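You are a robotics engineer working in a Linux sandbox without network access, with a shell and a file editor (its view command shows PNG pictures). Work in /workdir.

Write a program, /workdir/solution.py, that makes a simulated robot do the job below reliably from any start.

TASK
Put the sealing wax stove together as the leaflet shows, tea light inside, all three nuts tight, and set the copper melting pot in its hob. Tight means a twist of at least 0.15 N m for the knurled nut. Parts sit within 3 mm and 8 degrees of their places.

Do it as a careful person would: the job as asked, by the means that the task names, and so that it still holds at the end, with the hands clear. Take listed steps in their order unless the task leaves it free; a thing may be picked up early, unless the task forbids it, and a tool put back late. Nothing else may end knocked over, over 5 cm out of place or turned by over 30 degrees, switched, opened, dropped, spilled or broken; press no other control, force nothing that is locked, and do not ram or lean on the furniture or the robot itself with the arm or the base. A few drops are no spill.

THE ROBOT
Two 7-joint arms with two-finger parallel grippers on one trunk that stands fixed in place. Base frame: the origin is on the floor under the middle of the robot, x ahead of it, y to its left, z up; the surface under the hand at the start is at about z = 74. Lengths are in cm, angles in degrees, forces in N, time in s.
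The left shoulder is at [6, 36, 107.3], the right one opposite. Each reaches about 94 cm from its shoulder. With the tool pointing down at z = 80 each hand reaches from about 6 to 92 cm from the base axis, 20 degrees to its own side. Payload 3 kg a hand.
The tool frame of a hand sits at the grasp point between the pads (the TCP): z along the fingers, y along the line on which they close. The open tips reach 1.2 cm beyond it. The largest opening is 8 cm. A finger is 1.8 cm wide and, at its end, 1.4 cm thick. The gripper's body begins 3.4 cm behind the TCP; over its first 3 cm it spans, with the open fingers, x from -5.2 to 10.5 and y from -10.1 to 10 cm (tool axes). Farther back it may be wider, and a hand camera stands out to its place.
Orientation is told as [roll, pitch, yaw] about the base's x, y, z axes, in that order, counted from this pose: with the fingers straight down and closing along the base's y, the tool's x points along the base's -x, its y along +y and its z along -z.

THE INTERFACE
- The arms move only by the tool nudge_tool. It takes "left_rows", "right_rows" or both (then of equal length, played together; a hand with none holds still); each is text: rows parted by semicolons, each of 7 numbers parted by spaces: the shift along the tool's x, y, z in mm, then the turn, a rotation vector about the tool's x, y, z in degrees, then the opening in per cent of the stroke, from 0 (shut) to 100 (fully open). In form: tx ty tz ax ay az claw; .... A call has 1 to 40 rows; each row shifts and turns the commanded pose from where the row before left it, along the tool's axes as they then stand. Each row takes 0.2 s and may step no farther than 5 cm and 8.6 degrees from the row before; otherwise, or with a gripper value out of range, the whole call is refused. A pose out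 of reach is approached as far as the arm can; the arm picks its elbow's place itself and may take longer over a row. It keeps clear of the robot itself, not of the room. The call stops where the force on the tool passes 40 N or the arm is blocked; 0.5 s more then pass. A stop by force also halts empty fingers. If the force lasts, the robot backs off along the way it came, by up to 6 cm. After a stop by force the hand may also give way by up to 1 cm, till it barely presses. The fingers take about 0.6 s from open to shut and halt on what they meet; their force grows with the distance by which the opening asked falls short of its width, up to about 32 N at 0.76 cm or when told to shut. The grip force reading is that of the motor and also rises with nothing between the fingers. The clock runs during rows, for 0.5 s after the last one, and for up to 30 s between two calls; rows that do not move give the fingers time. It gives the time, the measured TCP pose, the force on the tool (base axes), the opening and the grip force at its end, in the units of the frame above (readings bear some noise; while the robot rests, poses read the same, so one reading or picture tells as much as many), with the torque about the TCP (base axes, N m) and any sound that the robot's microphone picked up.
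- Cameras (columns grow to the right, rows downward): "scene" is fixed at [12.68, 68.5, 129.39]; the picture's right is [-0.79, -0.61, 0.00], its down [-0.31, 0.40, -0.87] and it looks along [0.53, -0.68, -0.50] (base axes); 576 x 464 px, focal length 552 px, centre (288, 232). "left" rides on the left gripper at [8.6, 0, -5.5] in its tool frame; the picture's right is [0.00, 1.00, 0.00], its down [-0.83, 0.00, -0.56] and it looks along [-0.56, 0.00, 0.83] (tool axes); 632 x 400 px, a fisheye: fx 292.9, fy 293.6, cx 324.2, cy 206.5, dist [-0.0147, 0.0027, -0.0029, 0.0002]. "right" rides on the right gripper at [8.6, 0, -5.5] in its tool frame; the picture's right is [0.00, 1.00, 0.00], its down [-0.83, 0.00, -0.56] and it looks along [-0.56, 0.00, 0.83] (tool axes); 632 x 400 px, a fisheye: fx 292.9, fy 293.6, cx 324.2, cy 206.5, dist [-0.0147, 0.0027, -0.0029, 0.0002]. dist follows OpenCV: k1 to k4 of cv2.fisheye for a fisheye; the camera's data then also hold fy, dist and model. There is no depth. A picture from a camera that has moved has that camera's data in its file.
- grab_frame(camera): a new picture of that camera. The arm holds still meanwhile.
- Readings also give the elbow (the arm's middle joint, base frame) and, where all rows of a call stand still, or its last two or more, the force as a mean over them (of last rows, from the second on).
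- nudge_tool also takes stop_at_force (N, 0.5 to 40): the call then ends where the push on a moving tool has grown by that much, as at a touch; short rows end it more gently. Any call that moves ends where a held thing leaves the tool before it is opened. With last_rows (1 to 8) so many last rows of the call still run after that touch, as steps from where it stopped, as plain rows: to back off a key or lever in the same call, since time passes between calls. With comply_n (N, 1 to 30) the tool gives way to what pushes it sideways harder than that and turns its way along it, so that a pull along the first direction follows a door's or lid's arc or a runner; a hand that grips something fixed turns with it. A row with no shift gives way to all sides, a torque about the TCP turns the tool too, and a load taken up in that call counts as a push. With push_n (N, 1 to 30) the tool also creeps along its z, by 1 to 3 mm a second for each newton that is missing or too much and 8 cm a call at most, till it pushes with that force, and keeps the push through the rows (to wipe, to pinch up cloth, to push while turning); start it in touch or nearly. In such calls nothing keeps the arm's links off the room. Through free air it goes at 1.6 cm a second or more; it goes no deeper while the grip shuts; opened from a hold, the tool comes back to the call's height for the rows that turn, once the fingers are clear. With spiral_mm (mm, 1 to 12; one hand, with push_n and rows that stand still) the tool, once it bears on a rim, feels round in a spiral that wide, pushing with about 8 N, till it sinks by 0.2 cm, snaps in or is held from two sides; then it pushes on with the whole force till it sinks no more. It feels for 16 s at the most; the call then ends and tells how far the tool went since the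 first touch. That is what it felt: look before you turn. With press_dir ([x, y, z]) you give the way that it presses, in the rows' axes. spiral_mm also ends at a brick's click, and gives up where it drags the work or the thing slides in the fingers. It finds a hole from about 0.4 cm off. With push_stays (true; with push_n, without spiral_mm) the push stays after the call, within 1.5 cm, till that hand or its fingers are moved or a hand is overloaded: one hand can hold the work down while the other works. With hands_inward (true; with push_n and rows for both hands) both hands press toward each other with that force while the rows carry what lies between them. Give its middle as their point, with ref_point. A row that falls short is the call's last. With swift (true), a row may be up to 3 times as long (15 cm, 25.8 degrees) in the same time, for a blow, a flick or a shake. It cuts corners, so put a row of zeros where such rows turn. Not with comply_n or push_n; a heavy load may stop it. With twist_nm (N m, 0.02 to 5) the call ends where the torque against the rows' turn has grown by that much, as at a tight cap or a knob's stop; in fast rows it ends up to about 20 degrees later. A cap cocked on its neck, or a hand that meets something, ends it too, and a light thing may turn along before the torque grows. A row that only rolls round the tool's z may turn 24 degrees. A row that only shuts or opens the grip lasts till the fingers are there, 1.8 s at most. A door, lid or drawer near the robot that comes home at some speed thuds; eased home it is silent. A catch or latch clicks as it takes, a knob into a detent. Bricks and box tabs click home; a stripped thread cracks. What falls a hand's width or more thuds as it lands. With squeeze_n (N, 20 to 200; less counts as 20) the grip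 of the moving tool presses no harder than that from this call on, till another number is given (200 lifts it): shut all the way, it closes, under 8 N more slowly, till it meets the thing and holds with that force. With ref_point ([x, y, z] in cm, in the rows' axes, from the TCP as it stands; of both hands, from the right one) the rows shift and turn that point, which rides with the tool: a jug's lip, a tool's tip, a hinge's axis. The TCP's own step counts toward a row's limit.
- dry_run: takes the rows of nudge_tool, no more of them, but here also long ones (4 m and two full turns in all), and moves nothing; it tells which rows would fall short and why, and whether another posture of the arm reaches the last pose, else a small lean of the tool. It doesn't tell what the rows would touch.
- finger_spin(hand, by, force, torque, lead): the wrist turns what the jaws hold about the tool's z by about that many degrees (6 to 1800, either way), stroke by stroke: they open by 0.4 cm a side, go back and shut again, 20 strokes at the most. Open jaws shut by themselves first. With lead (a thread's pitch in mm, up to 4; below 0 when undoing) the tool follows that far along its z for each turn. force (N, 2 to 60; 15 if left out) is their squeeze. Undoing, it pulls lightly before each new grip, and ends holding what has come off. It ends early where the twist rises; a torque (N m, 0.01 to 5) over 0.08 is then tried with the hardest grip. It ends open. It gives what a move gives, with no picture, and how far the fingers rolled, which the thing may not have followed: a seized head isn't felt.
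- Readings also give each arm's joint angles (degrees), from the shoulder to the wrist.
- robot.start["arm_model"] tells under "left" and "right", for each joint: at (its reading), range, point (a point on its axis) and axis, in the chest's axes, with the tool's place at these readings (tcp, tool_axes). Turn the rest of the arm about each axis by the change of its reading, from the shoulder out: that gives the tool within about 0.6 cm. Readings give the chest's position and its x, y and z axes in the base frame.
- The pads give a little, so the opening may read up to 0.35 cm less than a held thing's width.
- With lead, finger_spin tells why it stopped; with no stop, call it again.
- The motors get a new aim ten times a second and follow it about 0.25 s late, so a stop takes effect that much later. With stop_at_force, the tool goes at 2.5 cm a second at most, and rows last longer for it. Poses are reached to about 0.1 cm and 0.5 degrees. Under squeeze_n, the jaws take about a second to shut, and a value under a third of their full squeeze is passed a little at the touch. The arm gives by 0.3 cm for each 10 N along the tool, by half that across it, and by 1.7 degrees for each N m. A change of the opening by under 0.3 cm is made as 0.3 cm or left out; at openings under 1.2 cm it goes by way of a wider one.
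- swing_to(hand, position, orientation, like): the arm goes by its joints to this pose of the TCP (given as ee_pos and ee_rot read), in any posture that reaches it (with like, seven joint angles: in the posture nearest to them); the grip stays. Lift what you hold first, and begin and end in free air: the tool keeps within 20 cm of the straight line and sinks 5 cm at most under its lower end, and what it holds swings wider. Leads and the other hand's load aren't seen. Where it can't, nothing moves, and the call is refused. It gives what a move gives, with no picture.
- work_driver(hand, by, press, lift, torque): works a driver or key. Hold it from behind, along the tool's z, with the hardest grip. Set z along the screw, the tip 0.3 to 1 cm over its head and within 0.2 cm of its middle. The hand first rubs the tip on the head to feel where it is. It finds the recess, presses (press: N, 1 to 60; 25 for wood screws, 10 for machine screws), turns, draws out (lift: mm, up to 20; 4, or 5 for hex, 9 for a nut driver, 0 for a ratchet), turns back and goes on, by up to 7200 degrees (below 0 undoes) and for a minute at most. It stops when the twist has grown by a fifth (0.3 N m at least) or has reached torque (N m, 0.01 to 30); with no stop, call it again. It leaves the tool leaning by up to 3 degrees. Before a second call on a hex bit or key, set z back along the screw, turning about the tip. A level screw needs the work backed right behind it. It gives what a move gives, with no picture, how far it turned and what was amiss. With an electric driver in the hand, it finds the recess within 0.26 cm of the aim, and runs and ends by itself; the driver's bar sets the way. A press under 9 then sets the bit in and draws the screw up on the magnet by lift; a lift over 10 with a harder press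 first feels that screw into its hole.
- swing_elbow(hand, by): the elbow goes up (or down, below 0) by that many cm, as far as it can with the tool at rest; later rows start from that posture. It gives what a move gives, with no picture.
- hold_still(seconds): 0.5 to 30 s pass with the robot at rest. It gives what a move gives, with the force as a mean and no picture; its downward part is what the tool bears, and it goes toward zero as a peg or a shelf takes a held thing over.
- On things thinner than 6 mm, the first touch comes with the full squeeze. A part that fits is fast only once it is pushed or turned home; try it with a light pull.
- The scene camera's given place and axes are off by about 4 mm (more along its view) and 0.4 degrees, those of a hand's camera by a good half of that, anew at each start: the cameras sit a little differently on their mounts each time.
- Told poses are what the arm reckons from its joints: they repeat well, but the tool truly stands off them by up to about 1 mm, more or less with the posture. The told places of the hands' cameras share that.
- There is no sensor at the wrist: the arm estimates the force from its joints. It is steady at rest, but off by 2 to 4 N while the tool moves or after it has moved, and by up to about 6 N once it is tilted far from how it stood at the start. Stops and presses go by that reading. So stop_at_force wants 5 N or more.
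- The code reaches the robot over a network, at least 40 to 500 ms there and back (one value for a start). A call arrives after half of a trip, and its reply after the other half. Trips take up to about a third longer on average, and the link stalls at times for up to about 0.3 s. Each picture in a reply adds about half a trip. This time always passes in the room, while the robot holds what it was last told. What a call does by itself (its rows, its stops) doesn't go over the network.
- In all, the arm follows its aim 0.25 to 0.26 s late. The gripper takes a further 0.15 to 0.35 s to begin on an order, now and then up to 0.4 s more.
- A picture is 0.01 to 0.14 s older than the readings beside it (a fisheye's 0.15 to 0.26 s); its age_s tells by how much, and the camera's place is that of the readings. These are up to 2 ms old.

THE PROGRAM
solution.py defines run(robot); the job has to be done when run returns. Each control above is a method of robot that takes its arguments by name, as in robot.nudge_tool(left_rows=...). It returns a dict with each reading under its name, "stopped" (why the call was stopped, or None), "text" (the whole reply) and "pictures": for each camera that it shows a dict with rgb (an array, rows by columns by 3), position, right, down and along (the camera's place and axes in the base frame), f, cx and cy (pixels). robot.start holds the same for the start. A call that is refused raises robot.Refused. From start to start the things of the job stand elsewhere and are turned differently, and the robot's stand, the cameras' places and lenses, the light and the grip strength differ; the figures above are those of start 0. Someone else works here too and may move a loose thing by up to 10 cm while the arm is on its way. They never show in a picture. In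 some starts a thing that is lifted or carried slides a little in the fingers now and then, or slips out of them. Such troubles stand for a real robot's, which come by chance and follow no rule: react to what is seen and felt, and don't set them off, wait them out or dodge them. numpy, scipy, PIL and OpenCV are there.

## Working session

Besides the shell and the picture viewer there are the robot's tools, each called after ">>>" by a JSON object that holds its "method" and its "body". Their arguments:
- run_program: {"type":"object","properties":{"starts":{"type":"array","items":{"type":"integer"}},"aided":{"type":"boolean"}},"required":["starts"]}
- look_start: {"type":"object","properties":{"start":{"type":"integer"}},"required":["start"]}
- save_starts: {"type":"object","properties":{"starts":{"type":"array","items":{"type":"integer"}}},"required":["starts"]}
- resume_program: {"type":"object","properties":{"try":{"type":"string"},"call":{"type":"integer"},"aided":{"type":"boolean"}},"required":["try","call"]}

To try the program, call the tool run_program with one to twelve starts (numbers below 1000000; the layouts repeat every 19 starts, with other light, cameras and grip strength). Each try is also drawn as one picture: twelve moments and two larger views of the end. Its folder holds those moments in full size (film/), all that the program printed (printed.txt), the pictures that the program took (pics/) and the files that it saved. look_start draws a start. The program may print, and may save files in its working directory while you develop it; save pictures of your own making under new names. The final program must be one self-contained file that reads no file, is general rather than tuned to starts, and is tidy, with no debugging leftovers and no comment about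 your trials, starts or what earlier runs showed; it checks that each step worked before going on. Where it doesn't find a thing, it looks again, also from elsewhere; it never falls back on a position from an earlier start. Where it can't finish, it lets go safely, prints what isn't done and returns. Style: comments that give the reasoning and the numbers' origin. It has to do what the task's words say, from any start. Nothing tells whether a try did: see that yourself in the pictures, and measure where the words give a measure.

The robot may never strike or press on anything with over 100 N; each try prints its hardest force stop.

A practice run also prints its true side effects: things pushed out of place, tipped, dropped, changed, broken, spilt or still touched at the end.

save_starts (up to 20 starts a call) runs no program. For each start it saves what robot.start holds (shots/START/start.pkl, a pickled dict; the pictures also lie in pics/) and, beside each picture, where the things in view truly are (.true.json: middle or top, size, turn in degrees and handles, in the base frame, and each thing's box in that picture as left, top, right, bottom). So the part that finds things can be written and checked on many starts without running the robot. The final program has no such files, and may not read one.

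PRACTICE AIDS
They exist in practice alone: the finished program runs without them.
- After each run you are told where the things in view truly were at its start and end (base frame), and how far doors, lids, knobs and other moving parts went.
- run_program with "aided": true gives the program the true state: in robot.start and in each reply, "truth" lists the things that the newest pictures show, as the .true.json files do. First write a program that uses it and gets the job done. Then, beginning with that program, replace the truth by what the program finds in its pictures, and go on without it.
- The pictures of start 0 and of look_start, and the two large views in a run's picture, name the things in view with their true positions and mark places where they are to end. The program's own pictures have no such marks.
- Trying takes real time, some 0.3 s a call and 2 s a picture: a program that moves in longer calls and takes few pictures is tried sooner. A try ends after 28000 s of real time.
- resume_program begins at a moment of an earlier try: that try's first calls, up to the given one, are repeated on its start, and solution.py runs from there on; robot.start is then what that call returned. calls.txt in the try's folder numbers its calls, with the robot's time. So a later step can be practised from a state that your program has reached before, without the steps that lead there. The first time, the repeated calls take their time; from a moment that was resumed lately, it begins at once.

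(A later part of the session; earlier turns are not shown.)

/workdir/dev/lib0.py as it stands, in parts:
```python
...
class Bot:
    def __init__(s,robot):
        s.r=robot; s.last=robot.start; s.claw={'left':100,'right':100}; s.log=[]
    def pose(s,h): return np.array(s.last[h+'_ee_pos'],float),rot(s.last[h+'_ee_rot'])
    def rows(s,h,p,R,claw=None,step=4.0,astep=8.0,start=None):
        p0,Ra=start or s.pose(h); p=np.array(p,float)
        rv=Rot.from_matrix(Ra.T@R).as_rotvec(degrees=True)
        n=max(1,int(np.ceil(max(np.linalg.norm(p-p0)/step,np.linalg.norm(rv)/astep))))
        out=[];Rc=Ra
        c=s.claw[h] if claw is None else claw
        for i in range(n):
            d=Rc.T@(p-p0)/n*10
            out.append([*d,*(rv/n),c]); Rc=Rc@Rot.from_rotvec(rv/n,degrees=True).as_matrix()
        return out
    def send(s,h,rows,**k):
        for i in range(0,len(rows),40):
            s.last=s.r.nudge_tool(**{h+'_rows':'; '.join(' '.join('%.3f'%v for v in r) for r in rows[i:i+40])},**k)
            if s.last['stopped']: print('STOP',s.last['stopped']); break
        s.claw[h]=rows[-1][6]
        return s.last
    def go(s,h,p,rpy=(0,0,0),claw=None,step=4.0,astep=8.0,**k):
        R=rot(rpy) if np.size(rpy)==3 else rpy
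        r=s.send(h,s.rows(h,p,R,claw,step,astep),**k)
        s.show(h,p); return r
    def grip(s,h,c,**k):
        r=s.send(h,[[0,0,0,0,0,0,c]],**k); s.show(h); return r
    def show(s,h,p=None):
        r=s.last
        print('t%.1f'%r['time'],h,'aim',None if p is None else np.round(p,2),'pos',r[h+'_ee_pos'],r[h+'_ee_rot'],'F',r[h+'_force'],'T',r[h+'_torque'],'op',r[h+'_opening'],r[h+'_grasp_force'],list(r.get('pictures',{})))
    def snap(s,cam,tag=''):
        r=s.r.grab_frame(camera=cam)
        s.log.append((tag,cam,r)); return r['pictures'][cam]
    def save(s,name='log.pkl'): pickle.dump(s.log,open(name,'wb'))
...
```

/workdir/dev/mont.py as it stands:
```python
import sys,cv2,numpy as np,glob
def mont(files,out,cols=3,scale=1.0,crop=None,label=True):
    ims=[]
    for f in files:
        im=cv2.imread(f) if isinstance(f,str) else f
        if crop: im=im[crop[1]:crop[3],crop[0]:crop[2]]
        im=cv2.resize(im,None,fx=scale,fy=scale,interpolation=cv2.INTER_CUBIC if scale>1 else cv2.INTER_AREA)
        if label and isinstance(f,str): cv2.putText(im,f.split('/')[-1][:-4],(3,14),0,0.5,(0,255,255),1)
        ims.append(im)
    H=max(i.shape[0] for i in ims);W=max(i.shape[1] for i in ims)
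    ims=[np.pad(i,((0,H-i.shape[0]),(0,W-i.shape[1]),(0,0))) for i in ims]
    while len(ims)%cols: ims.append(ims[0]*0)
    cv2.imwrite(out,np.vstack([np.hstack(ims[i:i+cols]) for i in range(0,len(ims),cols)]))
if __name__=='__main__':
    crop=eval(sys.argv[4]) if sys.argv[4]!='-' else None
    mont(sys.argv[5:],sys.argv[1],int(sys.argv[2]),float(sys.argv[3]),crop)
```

View /workdir/pics/a.png

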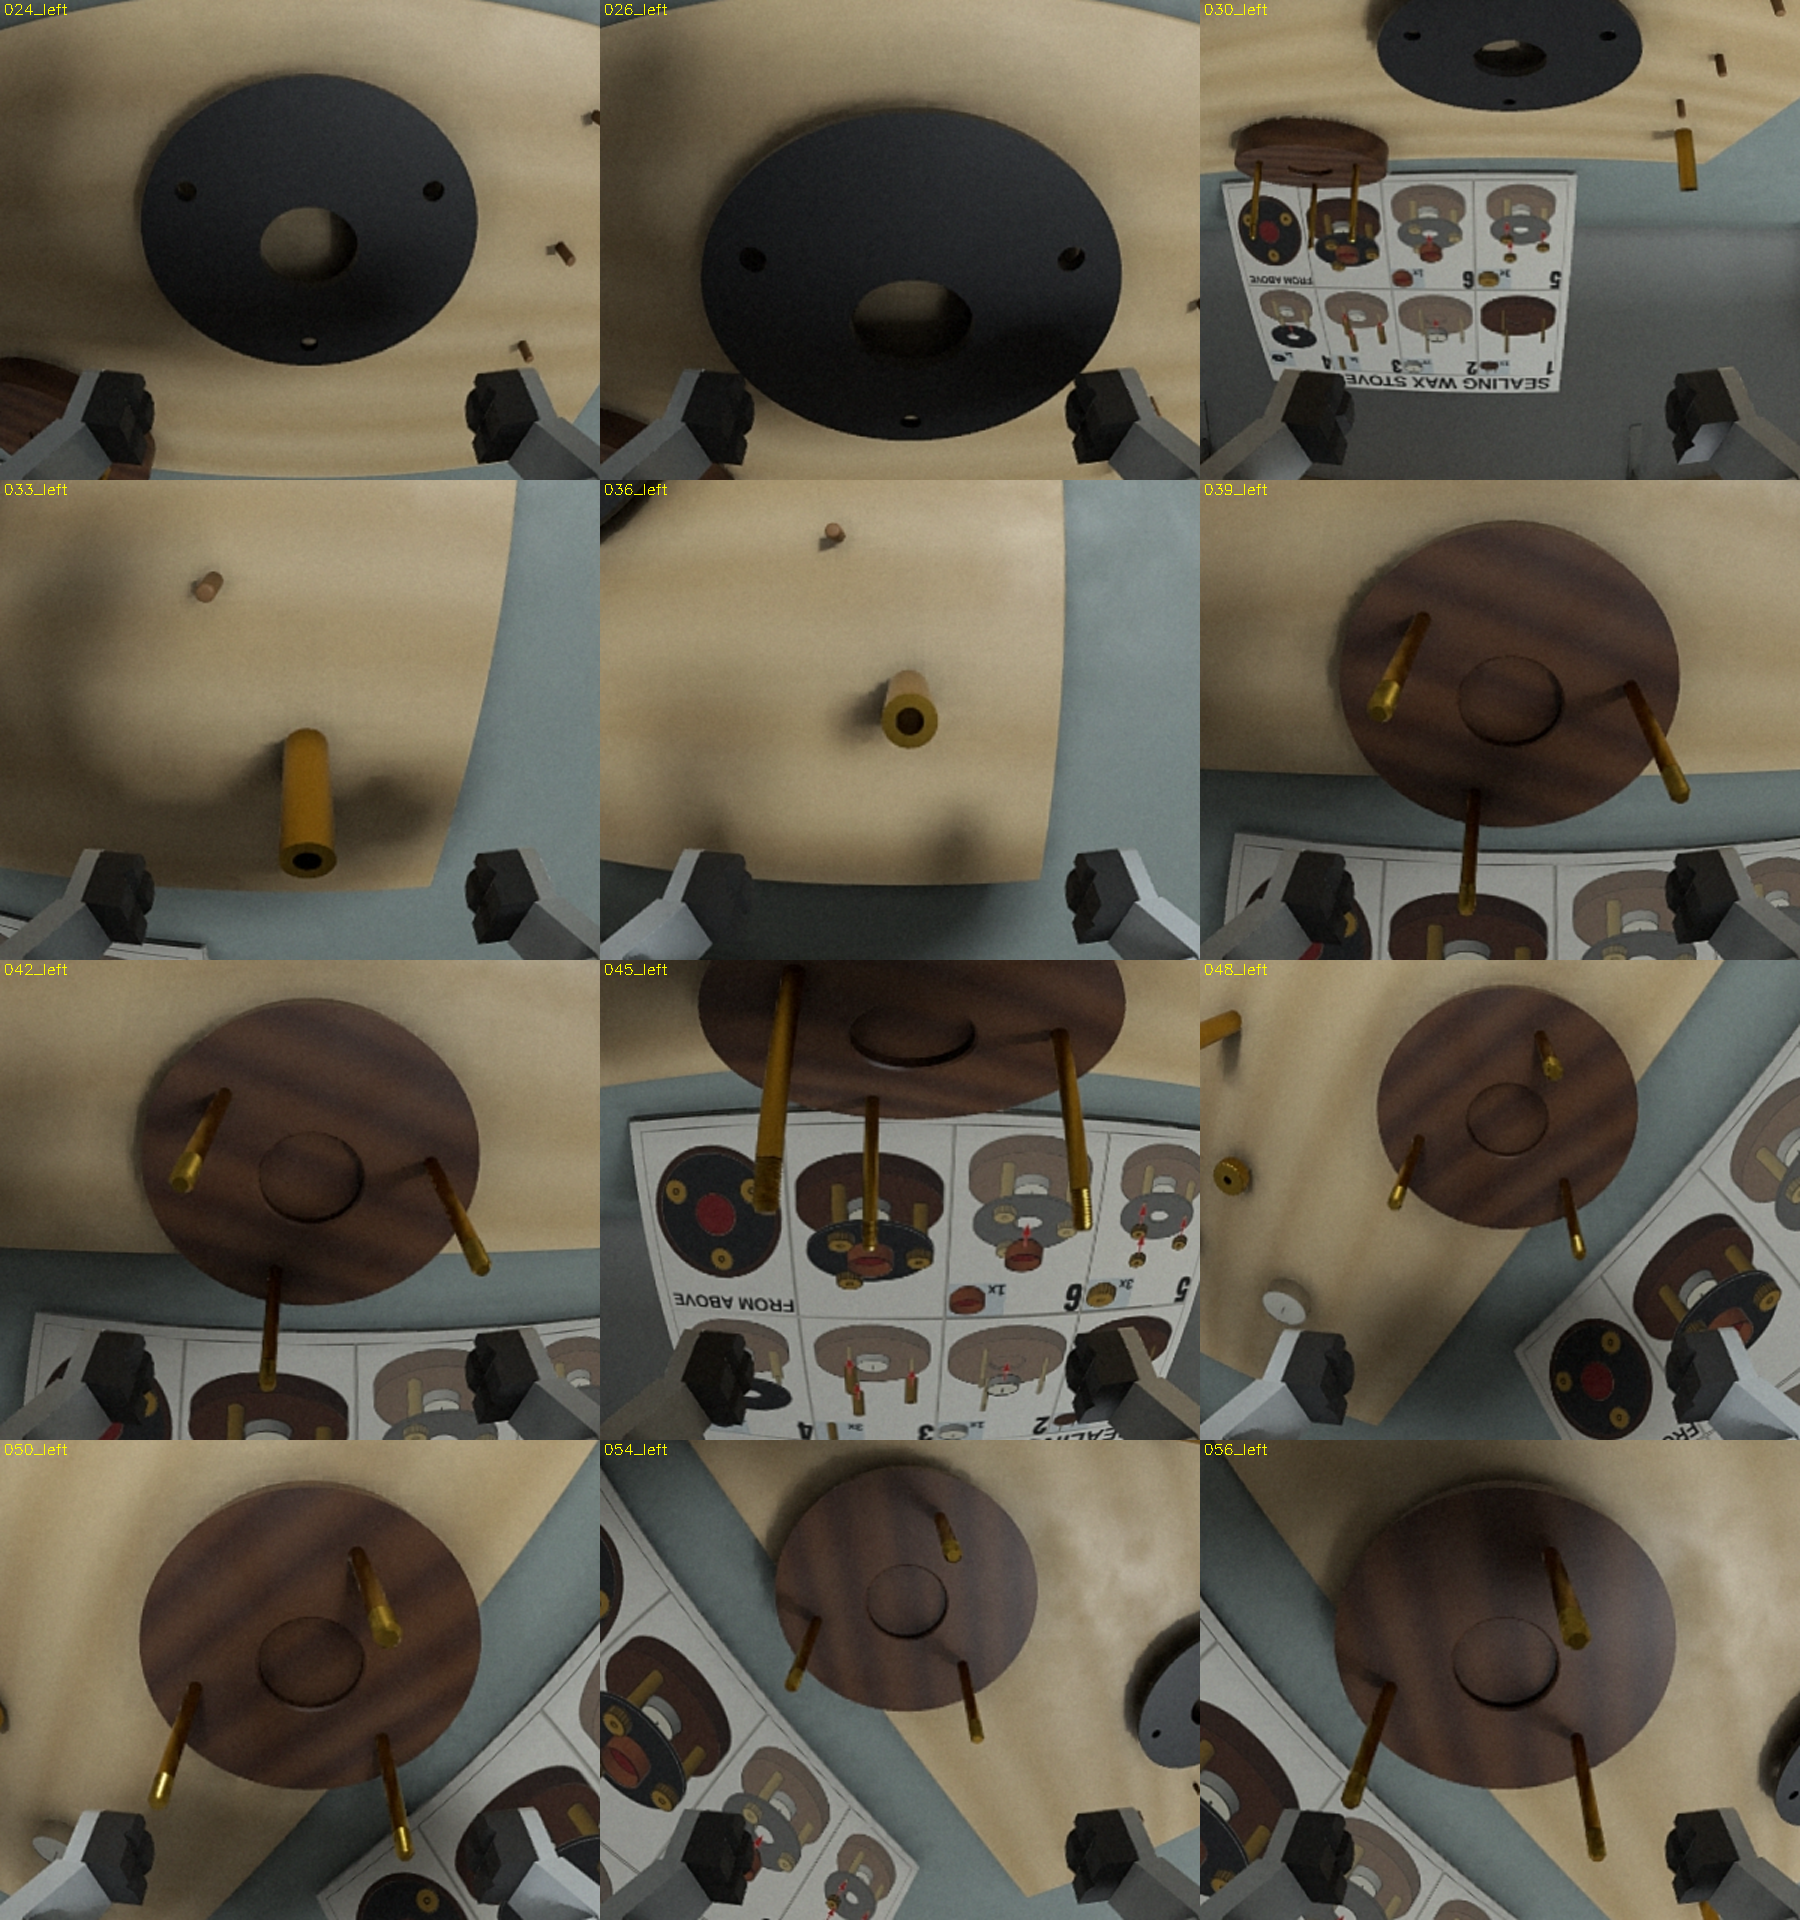

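View /workdir/pics/b.png

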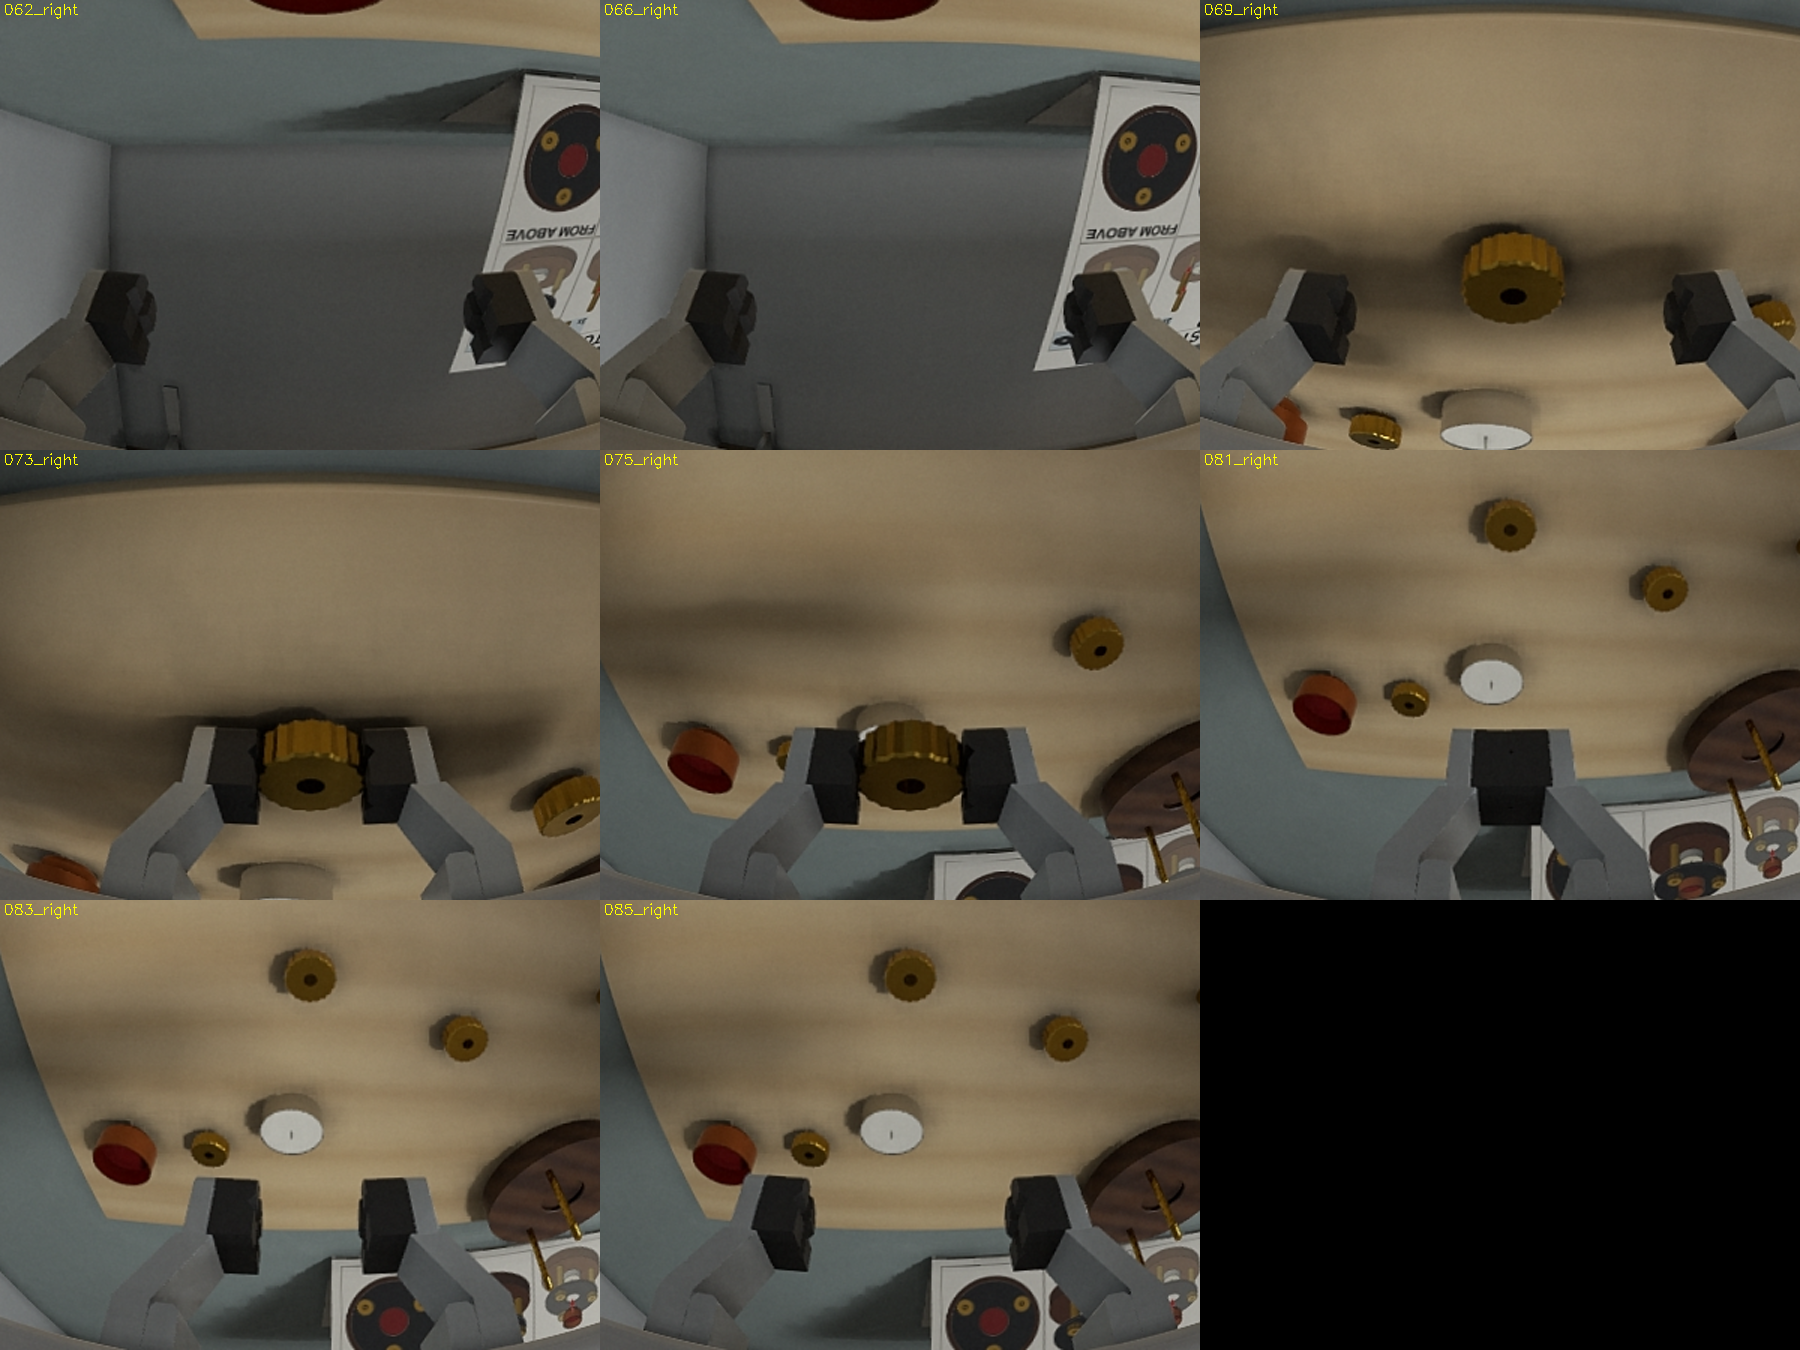

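```bash
cd /workdir; python3 - <<'E'
import re
s=open('dev/lib0.py').read()
s=s.replace("s.log=[]\n","s.log=[]\n        s.cmd={h:s.pose(h) for h in ('left','right')}\n",1)
s=s.replace("p0,Ra=start or s.pose(h)","p0,Ra=start or s.cmd[h]")
s=s.replace("""        r=s.send(h,s.rows(h,p,R,claw,step,astep),**k)
""","""        r=s.send(h,s.rows(h,p,R,claw,step,astep)+([] if k else [[0,0,0,0,0,0,s.claw[h] if claw is None else claw]]),**k)
        pm,Rm=s.pose(h)
        if r['stopped'] or np.linalg.norm(pm-p)>0.3: print('  SHORT',r['text'].split('time:')[0][:300], [l for l in r['text'].split('\\n') if 'short' in l]); s.cmd[h]=(pm,Rm)
        else: s.cmd[h]=(np.array(p,float),R)
""")
s=s.replace("s.log.append((tag,cam,r));","s.log.append((tag,cam,r,s.last));s.truth=r.get('truth');")
s=s.replace(",list(r.get('pictures',{})))",")")
open('dev/lib0.py','w').write(s)
E
cat > dev/e3.py <<'E'
def run(robot):
    b=Bot(robot)
    b.go('right',[55,-12,94])
    b.go('left',[55,10,96],[0,-20,-90])
    b.go('left',[55,4,97],[0,-45,-90]); b.snap('left','hand side')
    b.go('right',[55,-12,94],[0,0,90]); b.snap('left','hand back')
    b.go('right',[55,-12,94],[0,0,0]);
    b.go('left',[55,10,97],[0,-45,-90]);
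    for n,(x,y,z) in dict(nut=(60.7,-19.9,76.9),pot=(72.9,-32.2,77.7),tea=(70.5,-20.9,76.7)).items():
        b.go('right',[x,y,86],claw=75); b.go('right',[x,y,z]); b.grip('right',0,squeeze_n=20 if n=='tea' else 200)
        b.go('right',[x,y,88]); b.snap('right',n)
        b.go('right',[55,-12,94],[0,0,90]);
        b.go('left',[55,-4,95],[0,-45,-90]); b.snap('left',n)
        b.go('left',[55,10,97],[0,-45,-90]);
        b.go('right',[x,y,88]); b.go('right',[x,y,z]); b.grip('right',75); b.go('right',[x,y,88])
    b.go('right',[55,-30,100])
    # drag the base by a stud
    b.go('left',[60,10,97])
    a=np.radians(-109); c=np.array([78.1,0.6])
    for k in range(3):
        print(k,c+4.5*np.array([np.cos(a+k*2.0944),np.sin(a+k*2.0944)]))
    s=c+4.5*np.array([np.cos(a+4.1888),np.sin(a+4.1888)])
    b.go('left',[*s,90]); b.snap('left')
    b.go('left',[*s,82.5],claw=40,stop_at_force=10); b.snap('left'); b.grip('left',0)
    r=robot.hold_still(seconds=1); print(r['left_force'])
    b.go('left',[*s,84.5],step=1); b.snap('left');b.snap('scene')
    r=robot.hold_still(seconds=1); print(r['left_force'])
    b.go('left',[s[0]-7,s[1]+3,84.5],step=1); b.snap('left')
    b.go('left',[s[0]-7,s[1]+3,82.5],step=1,stop_at_force=10); b.grip('left',60)
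    b.go('left',[s[0]-7,s[1]+3,92]); b.snap('left')
    b.save()
E
cat dev/lib0.py dev/e3.py > solution.py
```

```text
(no output)
```

>>> {"method": "run_program", "body": {"starts": [5], "aided": true}}

```text
start 5: the program ran to its end; ended at 100 s after 65 calls; force stops 1, the hardest at 40 N; side effects: none; picture: runs/005_start5/film.png
truly, at the start (base frame, cm): stove base middle [78.1, 0.6, 79.0], turned -109.0 degrees; tea light middle [70.5, -20.9, 75.7], turned 127.0 degrees; brass pillar middle [75.4, 30.4, 77.2], turned 98.0 degrees; brass pillar middle [51.6, 32.7, 76.3], turned 39.0 degrees; brass pillar middle [61.5, -1.8, 77.2], turned 103.0 degrees; hob plate middle [63.0, 17.0, 76.5], turned -90.0 degrees; copper melting pot middle [72.9, -32.2, 76.2], turned -71.0 degrees; knurled nut middle [64.3, -11.3, 75.6], turned 110.0 degrees; knurled nut middle [60.7, -19.9, 75.6], turned 152.0 degrees; knurled nut middle [72.8, -26.3, 75.6], turned 177.0 degrees; stove work board middle [69.0, -1.0, 75.1], turned -90.0 degrees
truly, at the end (base frame, cm): stove base middle [78.1, 0.6, 79.0], turned -109.0 degrees; tea light middle [70.5, -20.9, 75.7], turned 128.0 degrees; brass pillar middle [75.4, 30.4, 77.2], turned 98.0 degrees; brass pillar middle [51.6, 32.7, 76.3], turned 39.0 degrees; brass pillar middle [61.5, -1.8, 77.2], turned 103.0 degrees; hob plate middle [63.0, 17.0, 76.5], turned -90.0 degrees; copper melting pot middle [72.9, -32.2, 76.2], turned -74.0 degrees; knurled nut middle [64.3, -11.3, 75.6], turned 110.0 degrees; knurled nut middle [60.6, -20.0, 75.6], turned 152.0 degrees; knurled nut middle [72.8, -26.3, 75.6], turned 177.0 degrees; stove work board middle [69.0, -1.0, 75.1], turned -90.0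 degrees; stove leaflet middle [99.3, 3.2, 87.3], turned -91.0 degrees
52, -20.86, 76.71] [-0.2, -0.1, -0.1] F [-1.7, -0.5, 0.4] T [0.16, -0.28, 0.16] op 3.66 17.8
t62.0 right aim [ 70.5 -20.9  88. ] pos [70.48, -20.81, 88.09] [-0.2, -0.2, -0.2] F [-0.2, -0.7, 2.2] T [0.35, -0.28, 0.25] op 3.66 17.1
t65.3 right aim [ 55 -12  94] pos [54.9, -11.93, 93.96] [-0.3, 0.2, 89.9] F [-0.2, 0.1, 0.1] T [0.24, -0.01, 0.0] op 3.66 17.8
t66.9 left aim [55 -4 95] pos [54.97, -4.08, 94.99] [0.1, -45.0, -90.1] F [-0.9, -1.6, -0.7] T [0.27, -0.05, -0.1] op 8.0 0.1
t68.7 left aim [55 10 97] pos [55.0, 9.94, 97.03] [0.1, -45.1, -90.1] F [1.7, -1.1, 0.3] T [0.23, 0.1, -0.12] op 8.0 0.0
t71.9 right aim [ 70.5 -20.9  88. ] pos [70.46, -20.86, 88.04] [-0.1, -0.3, 0.1] F [-0.8, 0.3, 0.4] T [-0.02, -0.35, 0.14] op 3.66 18.2
t73.3 right aim [ 70.5 -20.9  76.7] pos [70.46, -20.86, 76.7] [-0.1, -0.3, 0.2] F [-0.4, 2.1, 0.4] T [0.04, -0.23, 0.13] op 3.66 17.8
t74.5 right aim None pos [70.47, -20.88, 76.73] [-0.1, -0.3, 0.2] F [-0.4, 1.9, -0.2] T [0.05, -0.22, 0.07] op 5.95 0.0
t76.0 right aim [ 70.5 -20.9  88. ] pos [70.43, -20.87, 88.11] [-0.1, -0.3, 0.2] F [-0.4, -1.4, 0.4] T [0.28, -0.11, 0.01] op 5.95 0.0
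t78.0 right aim [ 55 -30 100] pos [54.93, -29.91, 100.0] [-0.1, -0.4, 0.2] F [-0.7, -0.1, 1.5] T [0.06, -0.3, 0.15] op 5.95 0.1
t81.4 left aim [60 10 97] pos [59.97, 9.93, 97.05] [0.1, -0.4, 0.1] F [0.7, 0.4, 0.1] T [0.01, 0.11, -0.09] op 8.0 0.0
0 [76.6349433  -3.65483359]
1 [82.51731812  1.45866211]
2 [75.1477011   3.99616419]
t83.2 left aim [75.15  4.   90.  ] pos [75.09, 4.03, 90.0] [0.0, -0.1, 0.0] F [0.4, -0.2, 0.0] T [-0.03, 0.11, 0.01] op 8.0 0.1
t87.0 left aim [75.15  4.   82.5 ] pos [75.13, 3.97, 82.55] [0.0, -0.2, 0.0] F [-0.2, 0.6, 2.4] T [0.02, -0.1, 0.18] op 3.16 0.1
t88.4 left aim None pos [75.13, 3.97, 82.55] [0.0, -0.2, 0.0] F [-0.2, 0.6, 2.3] T [0.02, -0.09, 0.17] op 0.0 25.4
[-0.2, 0.6, 2.4]
t91.2 left aim [75.15  4.   84.5 ] pos [75.12, 3.98, 84.55] [0.0, -0.2, 0.0] F [1.7, 0.2, -1.0] T [0.05, 0.18, -0.21] op 0.0 25.0
[1.7, 0.2, -1.0]
t95.5 left aim [68.15  7.   84.5 ] pos [68.04, 6.99, 84.49] [0.0, -0.2, 0.0] F [2.7, -1.0, -1.7] T [0.36, 0.26, 0.01] op 0.0 25.0
t97.1 left aim [68.15  7.   82.5 ] pos [68.06, 7.01, 82.53] [-0.1, -0.2, 0.0] F [1.2, -1.5, -0.1] T [0.25, 0.09, 0.19] op 0.0 25.5
t98.3 left aim None pos [68.05, 7.01, 82.52] [0.0, -0.2, 0.0] F [1.3, -1.6, -0.3] T [0.27, 0.1, 0.19] op 4.84 0.0
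t99.8 left aim [68.15  7.   92.  ] pos [68.02, 7.02, 92.09] [0.0, -0.2, 0.0] F [1.2, 0.1, -0.9] T [0.06, 0.19, 0.02] op 4.84 0.0
```

```bash
cd /workdir; cut -c1-200 runs/005_start5/printed.txt | grep -B2 -A3 -E "STOP|SHORT";  python3 - <<'E'
import glob,cv2,sys
sys.path.insert(0,'dev'); from mont import mont
f=sorted(glob.glob('runs/005_start5/pics/*.png')); f=[x for x in f if '000_' not in x]
mont(f[:9],'pics/a.png',3,1.0)
E
```

```text
t27.4 left aim [55 10 97] pos [55.01, 9.96, 96.98] [0.1, -45.1, -90.1] F [1.7, -1.3, -0.1] T [0.21, -0.08, -0.08] op 8.0 0.0
t30.6 right aim [ 60.7 -19.9  88. ] pos [60.65, -19.96, 88.03] [0.0, -0.1, 0.0] F [-0.8, 1.3, 0.7] T [-0.11, -0.34, 0.07] op 2.39 31.9
STOP stopped in row 4 (right hand): the force on the tool passed its limit at 40 N (the readings are from after the stop); the commanded pose is now the measured one
  SHORT  []
t32.1 right aim [ 60.7 -19.9  76.9] pos [60.57, -20.03, 76.91] [0.0, 0.5, 0.1] F [-1.8, 0.0, 2.1] T [0.12, -0.43, 0.16] op 2.39 31.6
t33.4 right aim None pos [60.57, -20.04, 76.9] [-0.1, 0.6, 0.1] F [-1.6, -0.1, 1.7] T [0.13, -0.44, 0.11] op 5.98 0.0
t34.8 right aim [ 60.7 -19.9  88. ] pos [60.71, -19.82, 88.06] [-0.2, -0.1, 0.1] F [0.3, -0.1, -0.5] T [0.1, -0.19, 0.14] op 5.98 0.1
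```

View /workdir/pics/a.png

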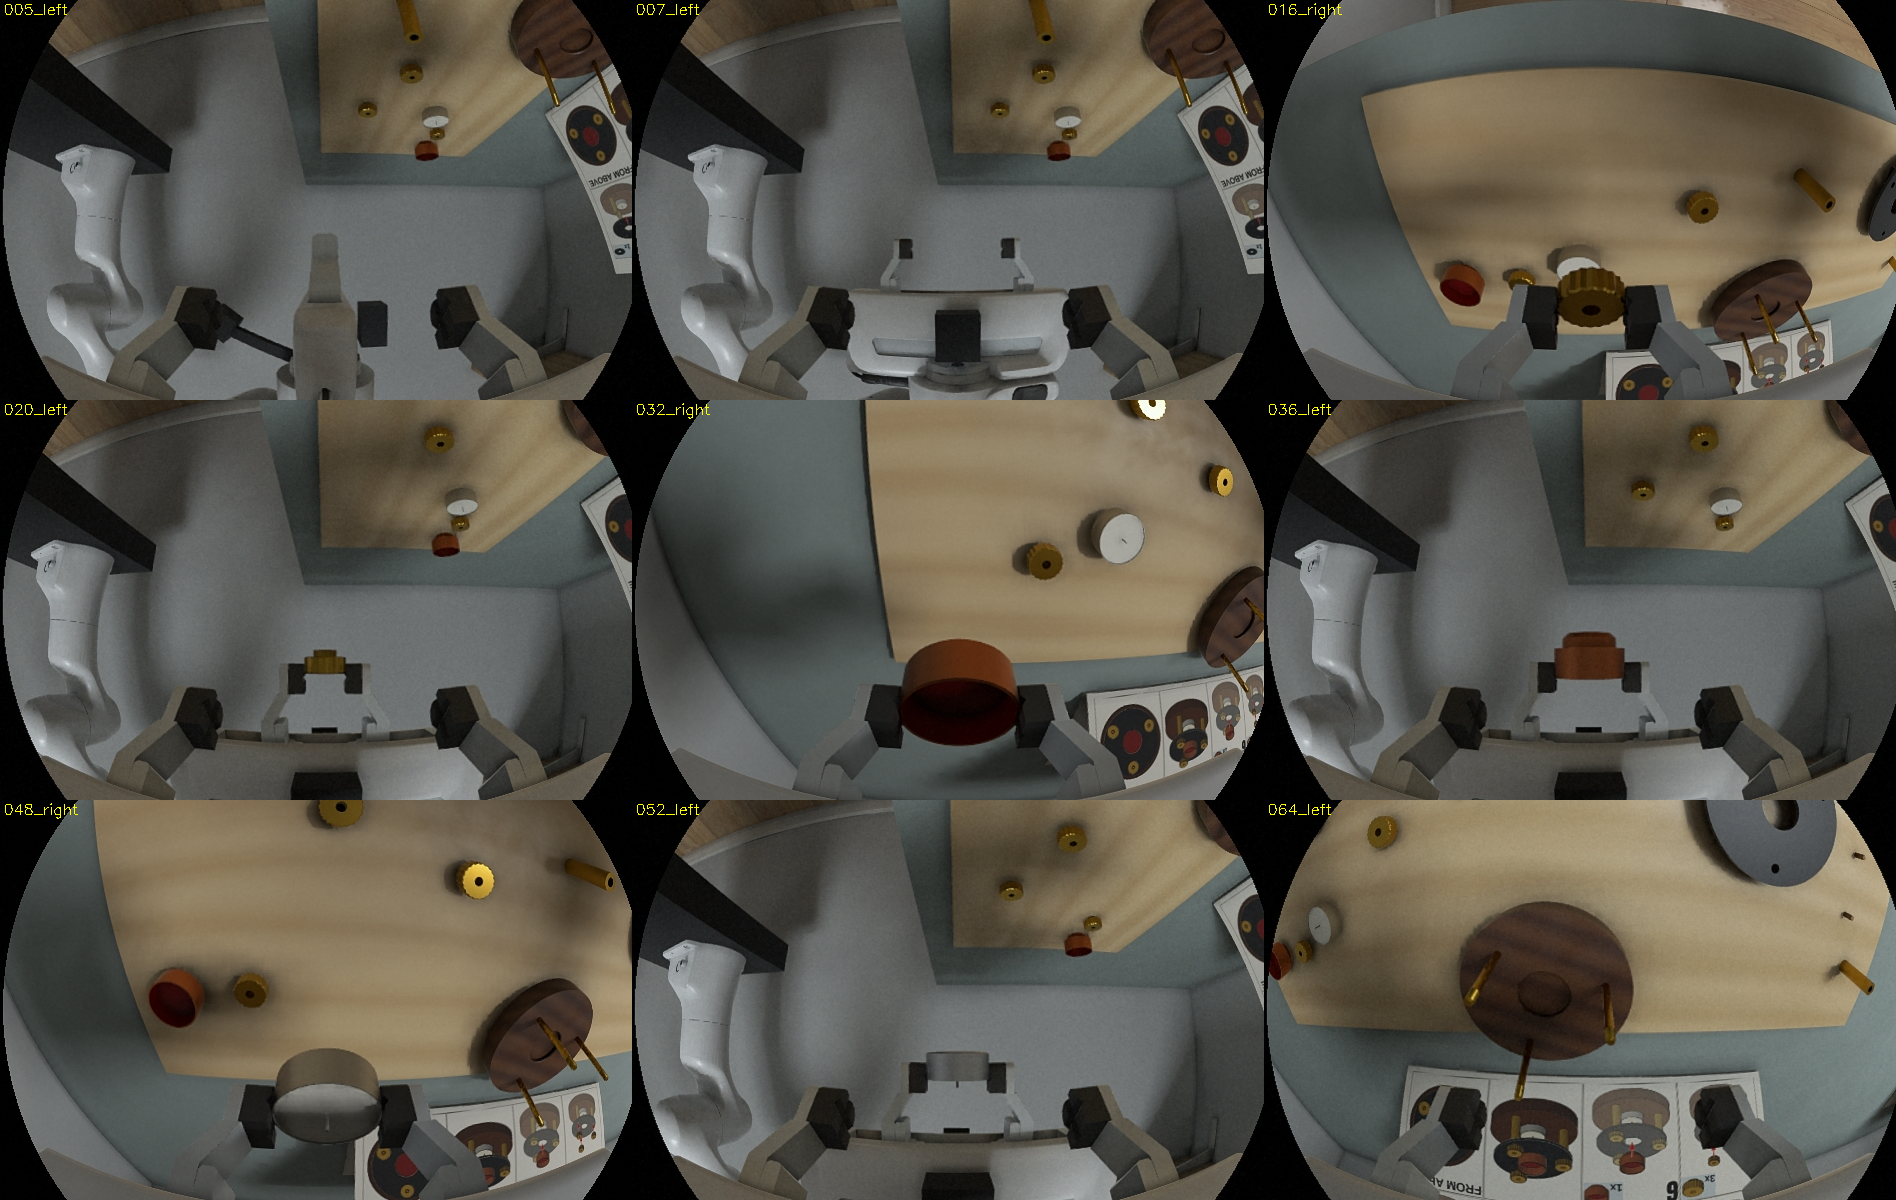

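```bash
cd /workdir; python3 - <<'E'
import glob,cv2,sys,numpy as np
sys.path.insert(0,'dev'); from mont import mont
P='runs/005_start5/pics/'
a=[cv2.resize(cv2.imread(P+n+'.png')[220:300,265:385],None,fx=5,fy=5,interpolation=cv2.INTER_CUBIC) for n in ('020_left','036_left','052_left')]
b=[cv2.resize(cv2.imread(P+n+'.png')[220:400,205:445],None,fx=2.5,fy=2.5,interpolation=cv2.INTER_CUBIC) for n in ('005_left','007_left')]
b.append(cv2.resize(cv2.imread('runs/004_start5/pics/045_left.png')[40:220,200:440],None,fx=2.5,fy=2.5,interpolation=cv2.INTER_CUBIC))
mont([(255*(x/255.)**0.7).astype(np.uint8) for x in a+b],'pics/a.png',3,1.0)
E
```

```text
(no output)
```

View /workdir/pics/a.png

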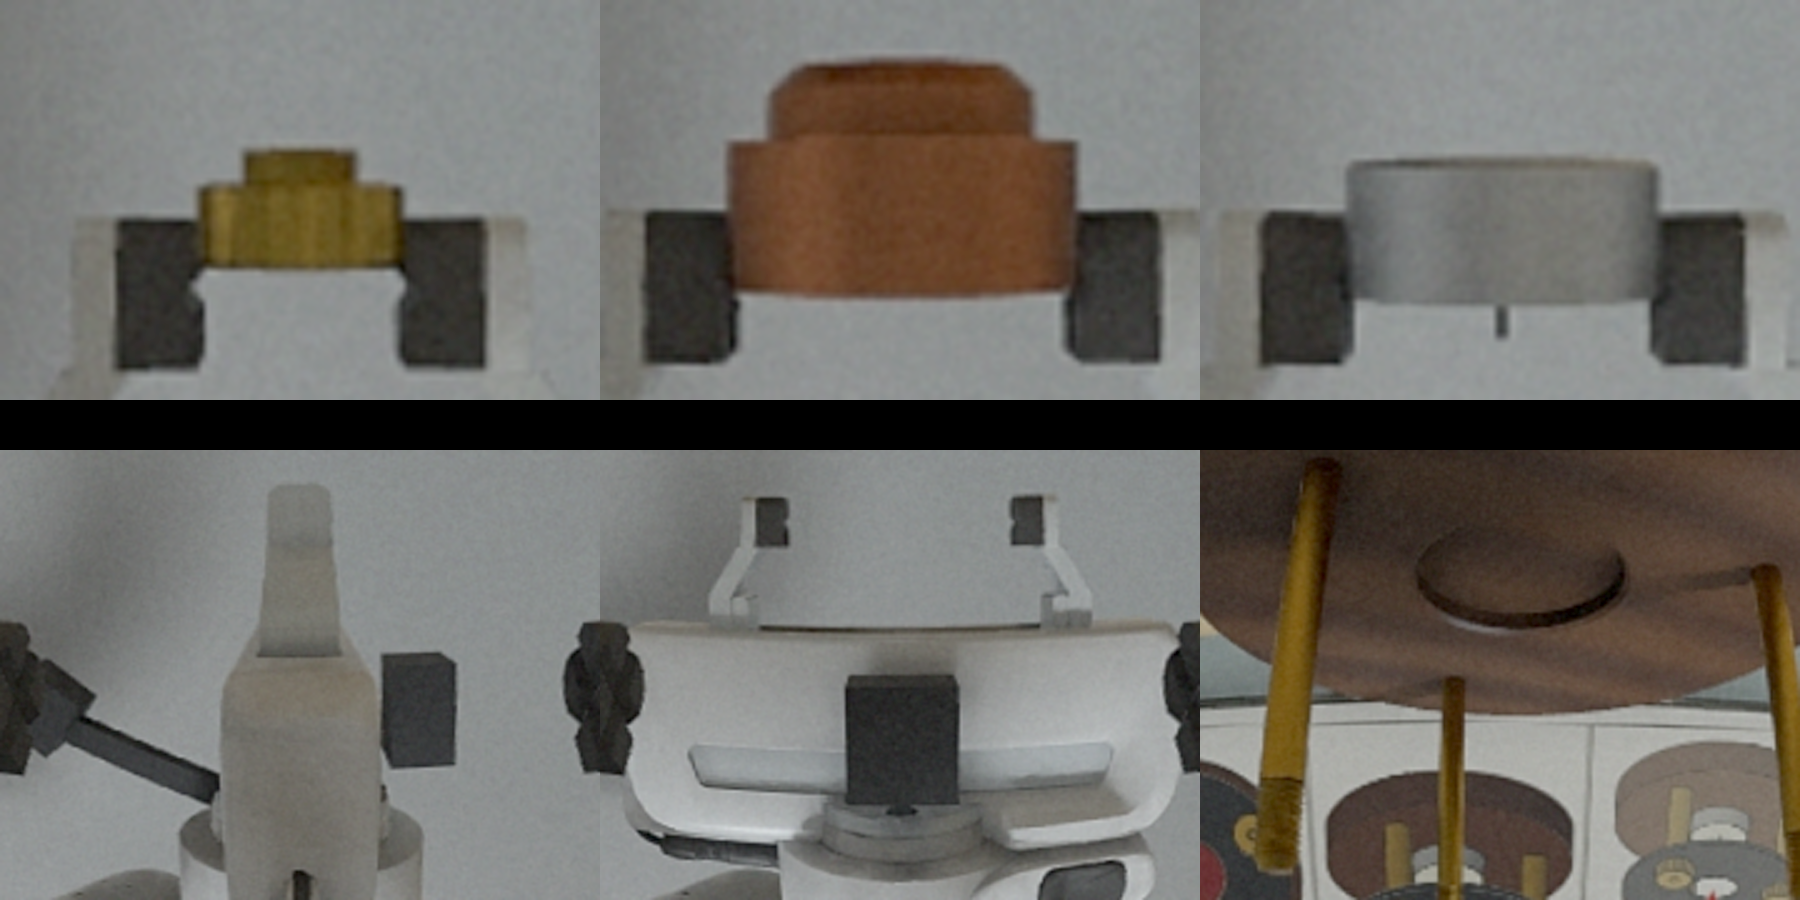

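```bash
cd /workdir; cat > dev/vis0.py <<'E'
import numpy as np, cv2, pickle
from scipy.spatial.transform import Rotation as Rot
from scipy.optimize import least_squares
from scipy.ndimage import map_coordinates, gaussian_filter1d
R0=np.diag([-1.,1,-1])
def rot(rpy): return Rot.from_euler('xyz',rpy,degrees=True).as_matrix()@R0
def rv(v): return Rot.from_rotvec(v).as_matrix()
class View:
    def __init__(s,p):
        s.p=p; s.rgb=p['rgb']; s.pos=np.array(p['position'],float)
        U,_,V=np.linalg.svd(np.array([p['right'],p['down'],p['along']]).T); s.R=U@V
        s.img=s.rgb.astype(np.float32)
    def pose(s,d): return s.pos+s.R@d[:3], s.R@rv(d[3:6])
    def project(s,P,d=np.zeros(6)):
        pos,R=s.pose(d); c=(np.asarray(P)-pos)@R; p=s.p
        r=np.hypot(c[...,0],c[...,1])+1e-9; t=np.arctan2(r,c[...,2]); k=p['dist']; t2=t*t
        g=t*(1+t2*(k[0]+t2*(k[1]+t2*(k[2]+t2*k[3]))))/r
        return np.stack([p['cx']+p['f']*g*c[...,0],p['cy']+p['fy']*g*c[...,1]],-1)
def ring(c,r,n=72):
    a=np.arange(n)*2*np.pi/n; e=np.stack([np.cos(a),np.sin(a),0*a],1)
    return np.asarray(c)+r*e, e
def draw(v,pts,scale=3,crop=None,d=np.zeros(6),col=(0,255,0),im=None):
    if im is None: im=cv2.resize((255*(v.rgb[:,:,::-1]/255.)**0.75).astype(np.uint8),None,fx=scale,fy=scale,interpolation=cv2.INTER_CUBIC)
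    uv=v.project(pts,d) if np.shape(pts)[-1]==3 else pts
    for u in uv: cv2.circle(im,tuple(((u+0.5)*scale*16-8).astype(int).tolist()),16,col,-1,cv2.LINE_AA,4)
    return im
def search(v,uv,n,L=5):
    t=np.arange(-L,L+.01,.5); tan=np.stack([-n[:,1],n[:,0]],1)
    pr=0
    for k in (-1,0,1):
        q=uv[:,None]+t[None,:,None]*n[:,None]+k*tan[:,None]
        pr=pr+cv2.remap(v.img,q[...,0].astype(np.float32),q[...,1].astype(np.float32),cv2.INTER_LINEAR)/3
    g=np.linalg.norm(gaussian_filter1d(pr,1.4,axis=1,order=1,mode='nearest'),axis=2)*2
    i=np.clip(g.argmax(1),1,len(t)-2); a=np.arange(len(uv))
    l,c,r=g[a,i-1],g[a,i],g[a,i+1]
    off=t[i]+0.25*(l-r)/np.minimum(l-2*c+r,-1e-6)
    ok=(c>=l)&(c>=r)&(c>4)&(np.abs(off)<L-.5)
    return off,ok,c
E
cat > dev/m1.py <<'E'
import sys; sys.path.insert(0,'dev')
from vis0 import *
from mont import mont
L=pickle.load(open('runs/004_start5/log.pkl','rb'))
V=[View(r['pictures'][c]) for t,c,r in L if t=='base']
VP=[View(r['pictures'][c]) for t,c,r in L if t.startswith('plate')]
names='bx by yaw ztop R rs rstud ztip rrec px py pyaw pz PR ph prh pr'.split()
x0=np.array([78.1,.6,np.radians(-19),76.9,6.55,4.5,.25,83.2,2.05, 63,17,0,76.7,5.85,1.65,4.5,.37, 0,0,0,0,0,0])
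def base(x,cam):
    P=[];N=[];T=[]
    c=np.array([x[0],x[1],x[3]]); p,e=ring(c,x[4]); P+=[p];N+=[e];T+=[np.where(((cam-p)*e).sum(1)<0,0,-1)]
    p,e=ring(c,x[8],36); P+=[p];N+=[e];T+=[np.where(((cam-p)*e).sum(1)<0,-1,-1)]
    for k in range(3):
        a=x[2]+k*2*np.pi/3; s=c+x[5]*np.array([np.cos(a),np.sin(a),0]); d=(s-cam)*[1,1,0]; d/=np.linalg.norm(d); n=np.array([-d[1],d[0],0])
        z=np.linspace(x[3]+.5,x[7]-.4,20)
        for sg in(1,-1):
            p=np.tile(s+sg*x[6]*n,(20,1)); p[:,2]=z; P+=[p];N+=[np.tile(sg*n,(20,1))];T+=[np.full(20,2)]
        P+=[[[s[0]+.17*d[0],s[1]+.17*d[1],x[7]]]];N+=[[d]];T+=[[3]]
    return np.vstack(P),np.vstack(N),np.concatenate(T)
def plate(x,cam):
    P=[];N=[];T=[]
    c=np.array([x[9],x[10],x[12]]); p,e=ring(c,x[13]); f=((cam-p)*e).sum(1)>0; P+=[p];N+=[e];T+=[np.where(f,-1,4)]
    p,e=ring(c,x[14],36); f=((cam-p)*e).sum(1)>0; P+=[p];N+=[e];T+=[np.where(f,5,-1)]
    for k in range(3):
        a=x[11]+k*2*np.pi/3; s=c+x[15]*np.array([np.cos(a),np.sin(a),0]); p,e=ring(s,x[16],16);P+=[p];N+=[e];T+=[np.full(16,6)]
    return np.vstack(P),np.vstack(N),np.concatenate(T)
jobs=[(v,base) for v in V]+[(v,plate) for v in VP]
x=x0.copy()
for it,Ls in enumerate((8,6,4,3,2.5,2.5)):
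    M=[]
    for v,m in jobs:
        d=x[-6:]; P,N,T=m(x,v.pose(d)[0]); uv=v.project(P,d)
        # image normal: perpendicular to the projected tangent
        tan=np.cross(N,[0,0,1.]); tan[T==2]=[0,0,1]
        t=v.project(P+.01*tan,d)-uv; t/=np.linalg.norm(t,axis=1)[:,None]; n=np.stack([-t[:,1],t[:,0]],1)
        off,ok,c=search(v,uv,n,Ls); ok&=(T>=0)&(uv[:,1]>5)&(uv[:,1]<340)
        if it<2: ok&=np.isin(T,(0,4,5))
        M.append((uv+off[:,None]*n,n,ok,T))
    def res(x):
        o=[((v.project(m(x,v.pose(x[-6:])[0])[0],x[-6:])-q)*n).sum(1)[ok] for (v,m),(q,n,ok,T) in zip(jobs,M)]
        res.o=o
        return np.concatenate(o+[(x[:-6]-x0[:-6])/1,x[-6:-3]/.2,x[-3:]/.004])
    x=least_squares(res,x,loss='cauchy',f_scale=.5).x
    print(it,[round(float(np.median(abs(o))),2) for o in res.o])
print(dict(zip(names,x.round(3).tolist())),x[-6:-3].round(3),np.degrees(x[-3:]).round(2))
ims=[]
for (v,m),(q,n,ok,T) in zip(jobs,M):
    im=draw(v,m(x,v.pose(x[-6:])[0])[0],2,d=x[-6:]); ims.append(draw(v,q[ok],2,col=(0,0,255),im=im)[60:660,340:940])
mont(ims[:9],'pics/a.png',3)
E
python3 dev/m1.py
```

```text
0 [0.3, 1.1, 0.62, 0.25, 0.78, 0.07, 1.12, 0.28, 0.57, 0.21]
1 [0.33, 1.06, 0.57, 0.22, 0.86, 0.07, 1.09, 0.24, 0.79, 0.16]
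2 [0.4, 1.21, 0.56, 0.46, 0.63, 0.2, 0.4, 0.3, 1.17, 0.32]
3 [0.47, 1.34, 0.35, 0.47, 0.58, 0.19, 0.33, 0.25, 1.44, 0.24]
4 [0.48, 1.26, 0.39, 0.45, 0.56, 0.19, 0.32, 0.24, 1.37, 0.29]
5 [0.48, 1.27, 0.39, 0.46, 0.56, 0.18, 0.33, 0.24, 1.36, 0.29]
{'bx': 78.19, 'by': 0.555, 'yaw': -0.326, 'ztop': 76.934, 'R': 6.653, 'rs': 4.643, 'rstud': 0.272, 'ztip': 83.059, 'rrec': 2.05, 'px': 63.171, 'py': 16.946, 'pyaw': 0.01, 'pz': 76.521, 'PR': 5.995, 'ph': 1.698, 'prh': 4.677, 'pr': 0.359} [-0.219 -0.088  0.251] [-0.2   0.56 -0.18]
```

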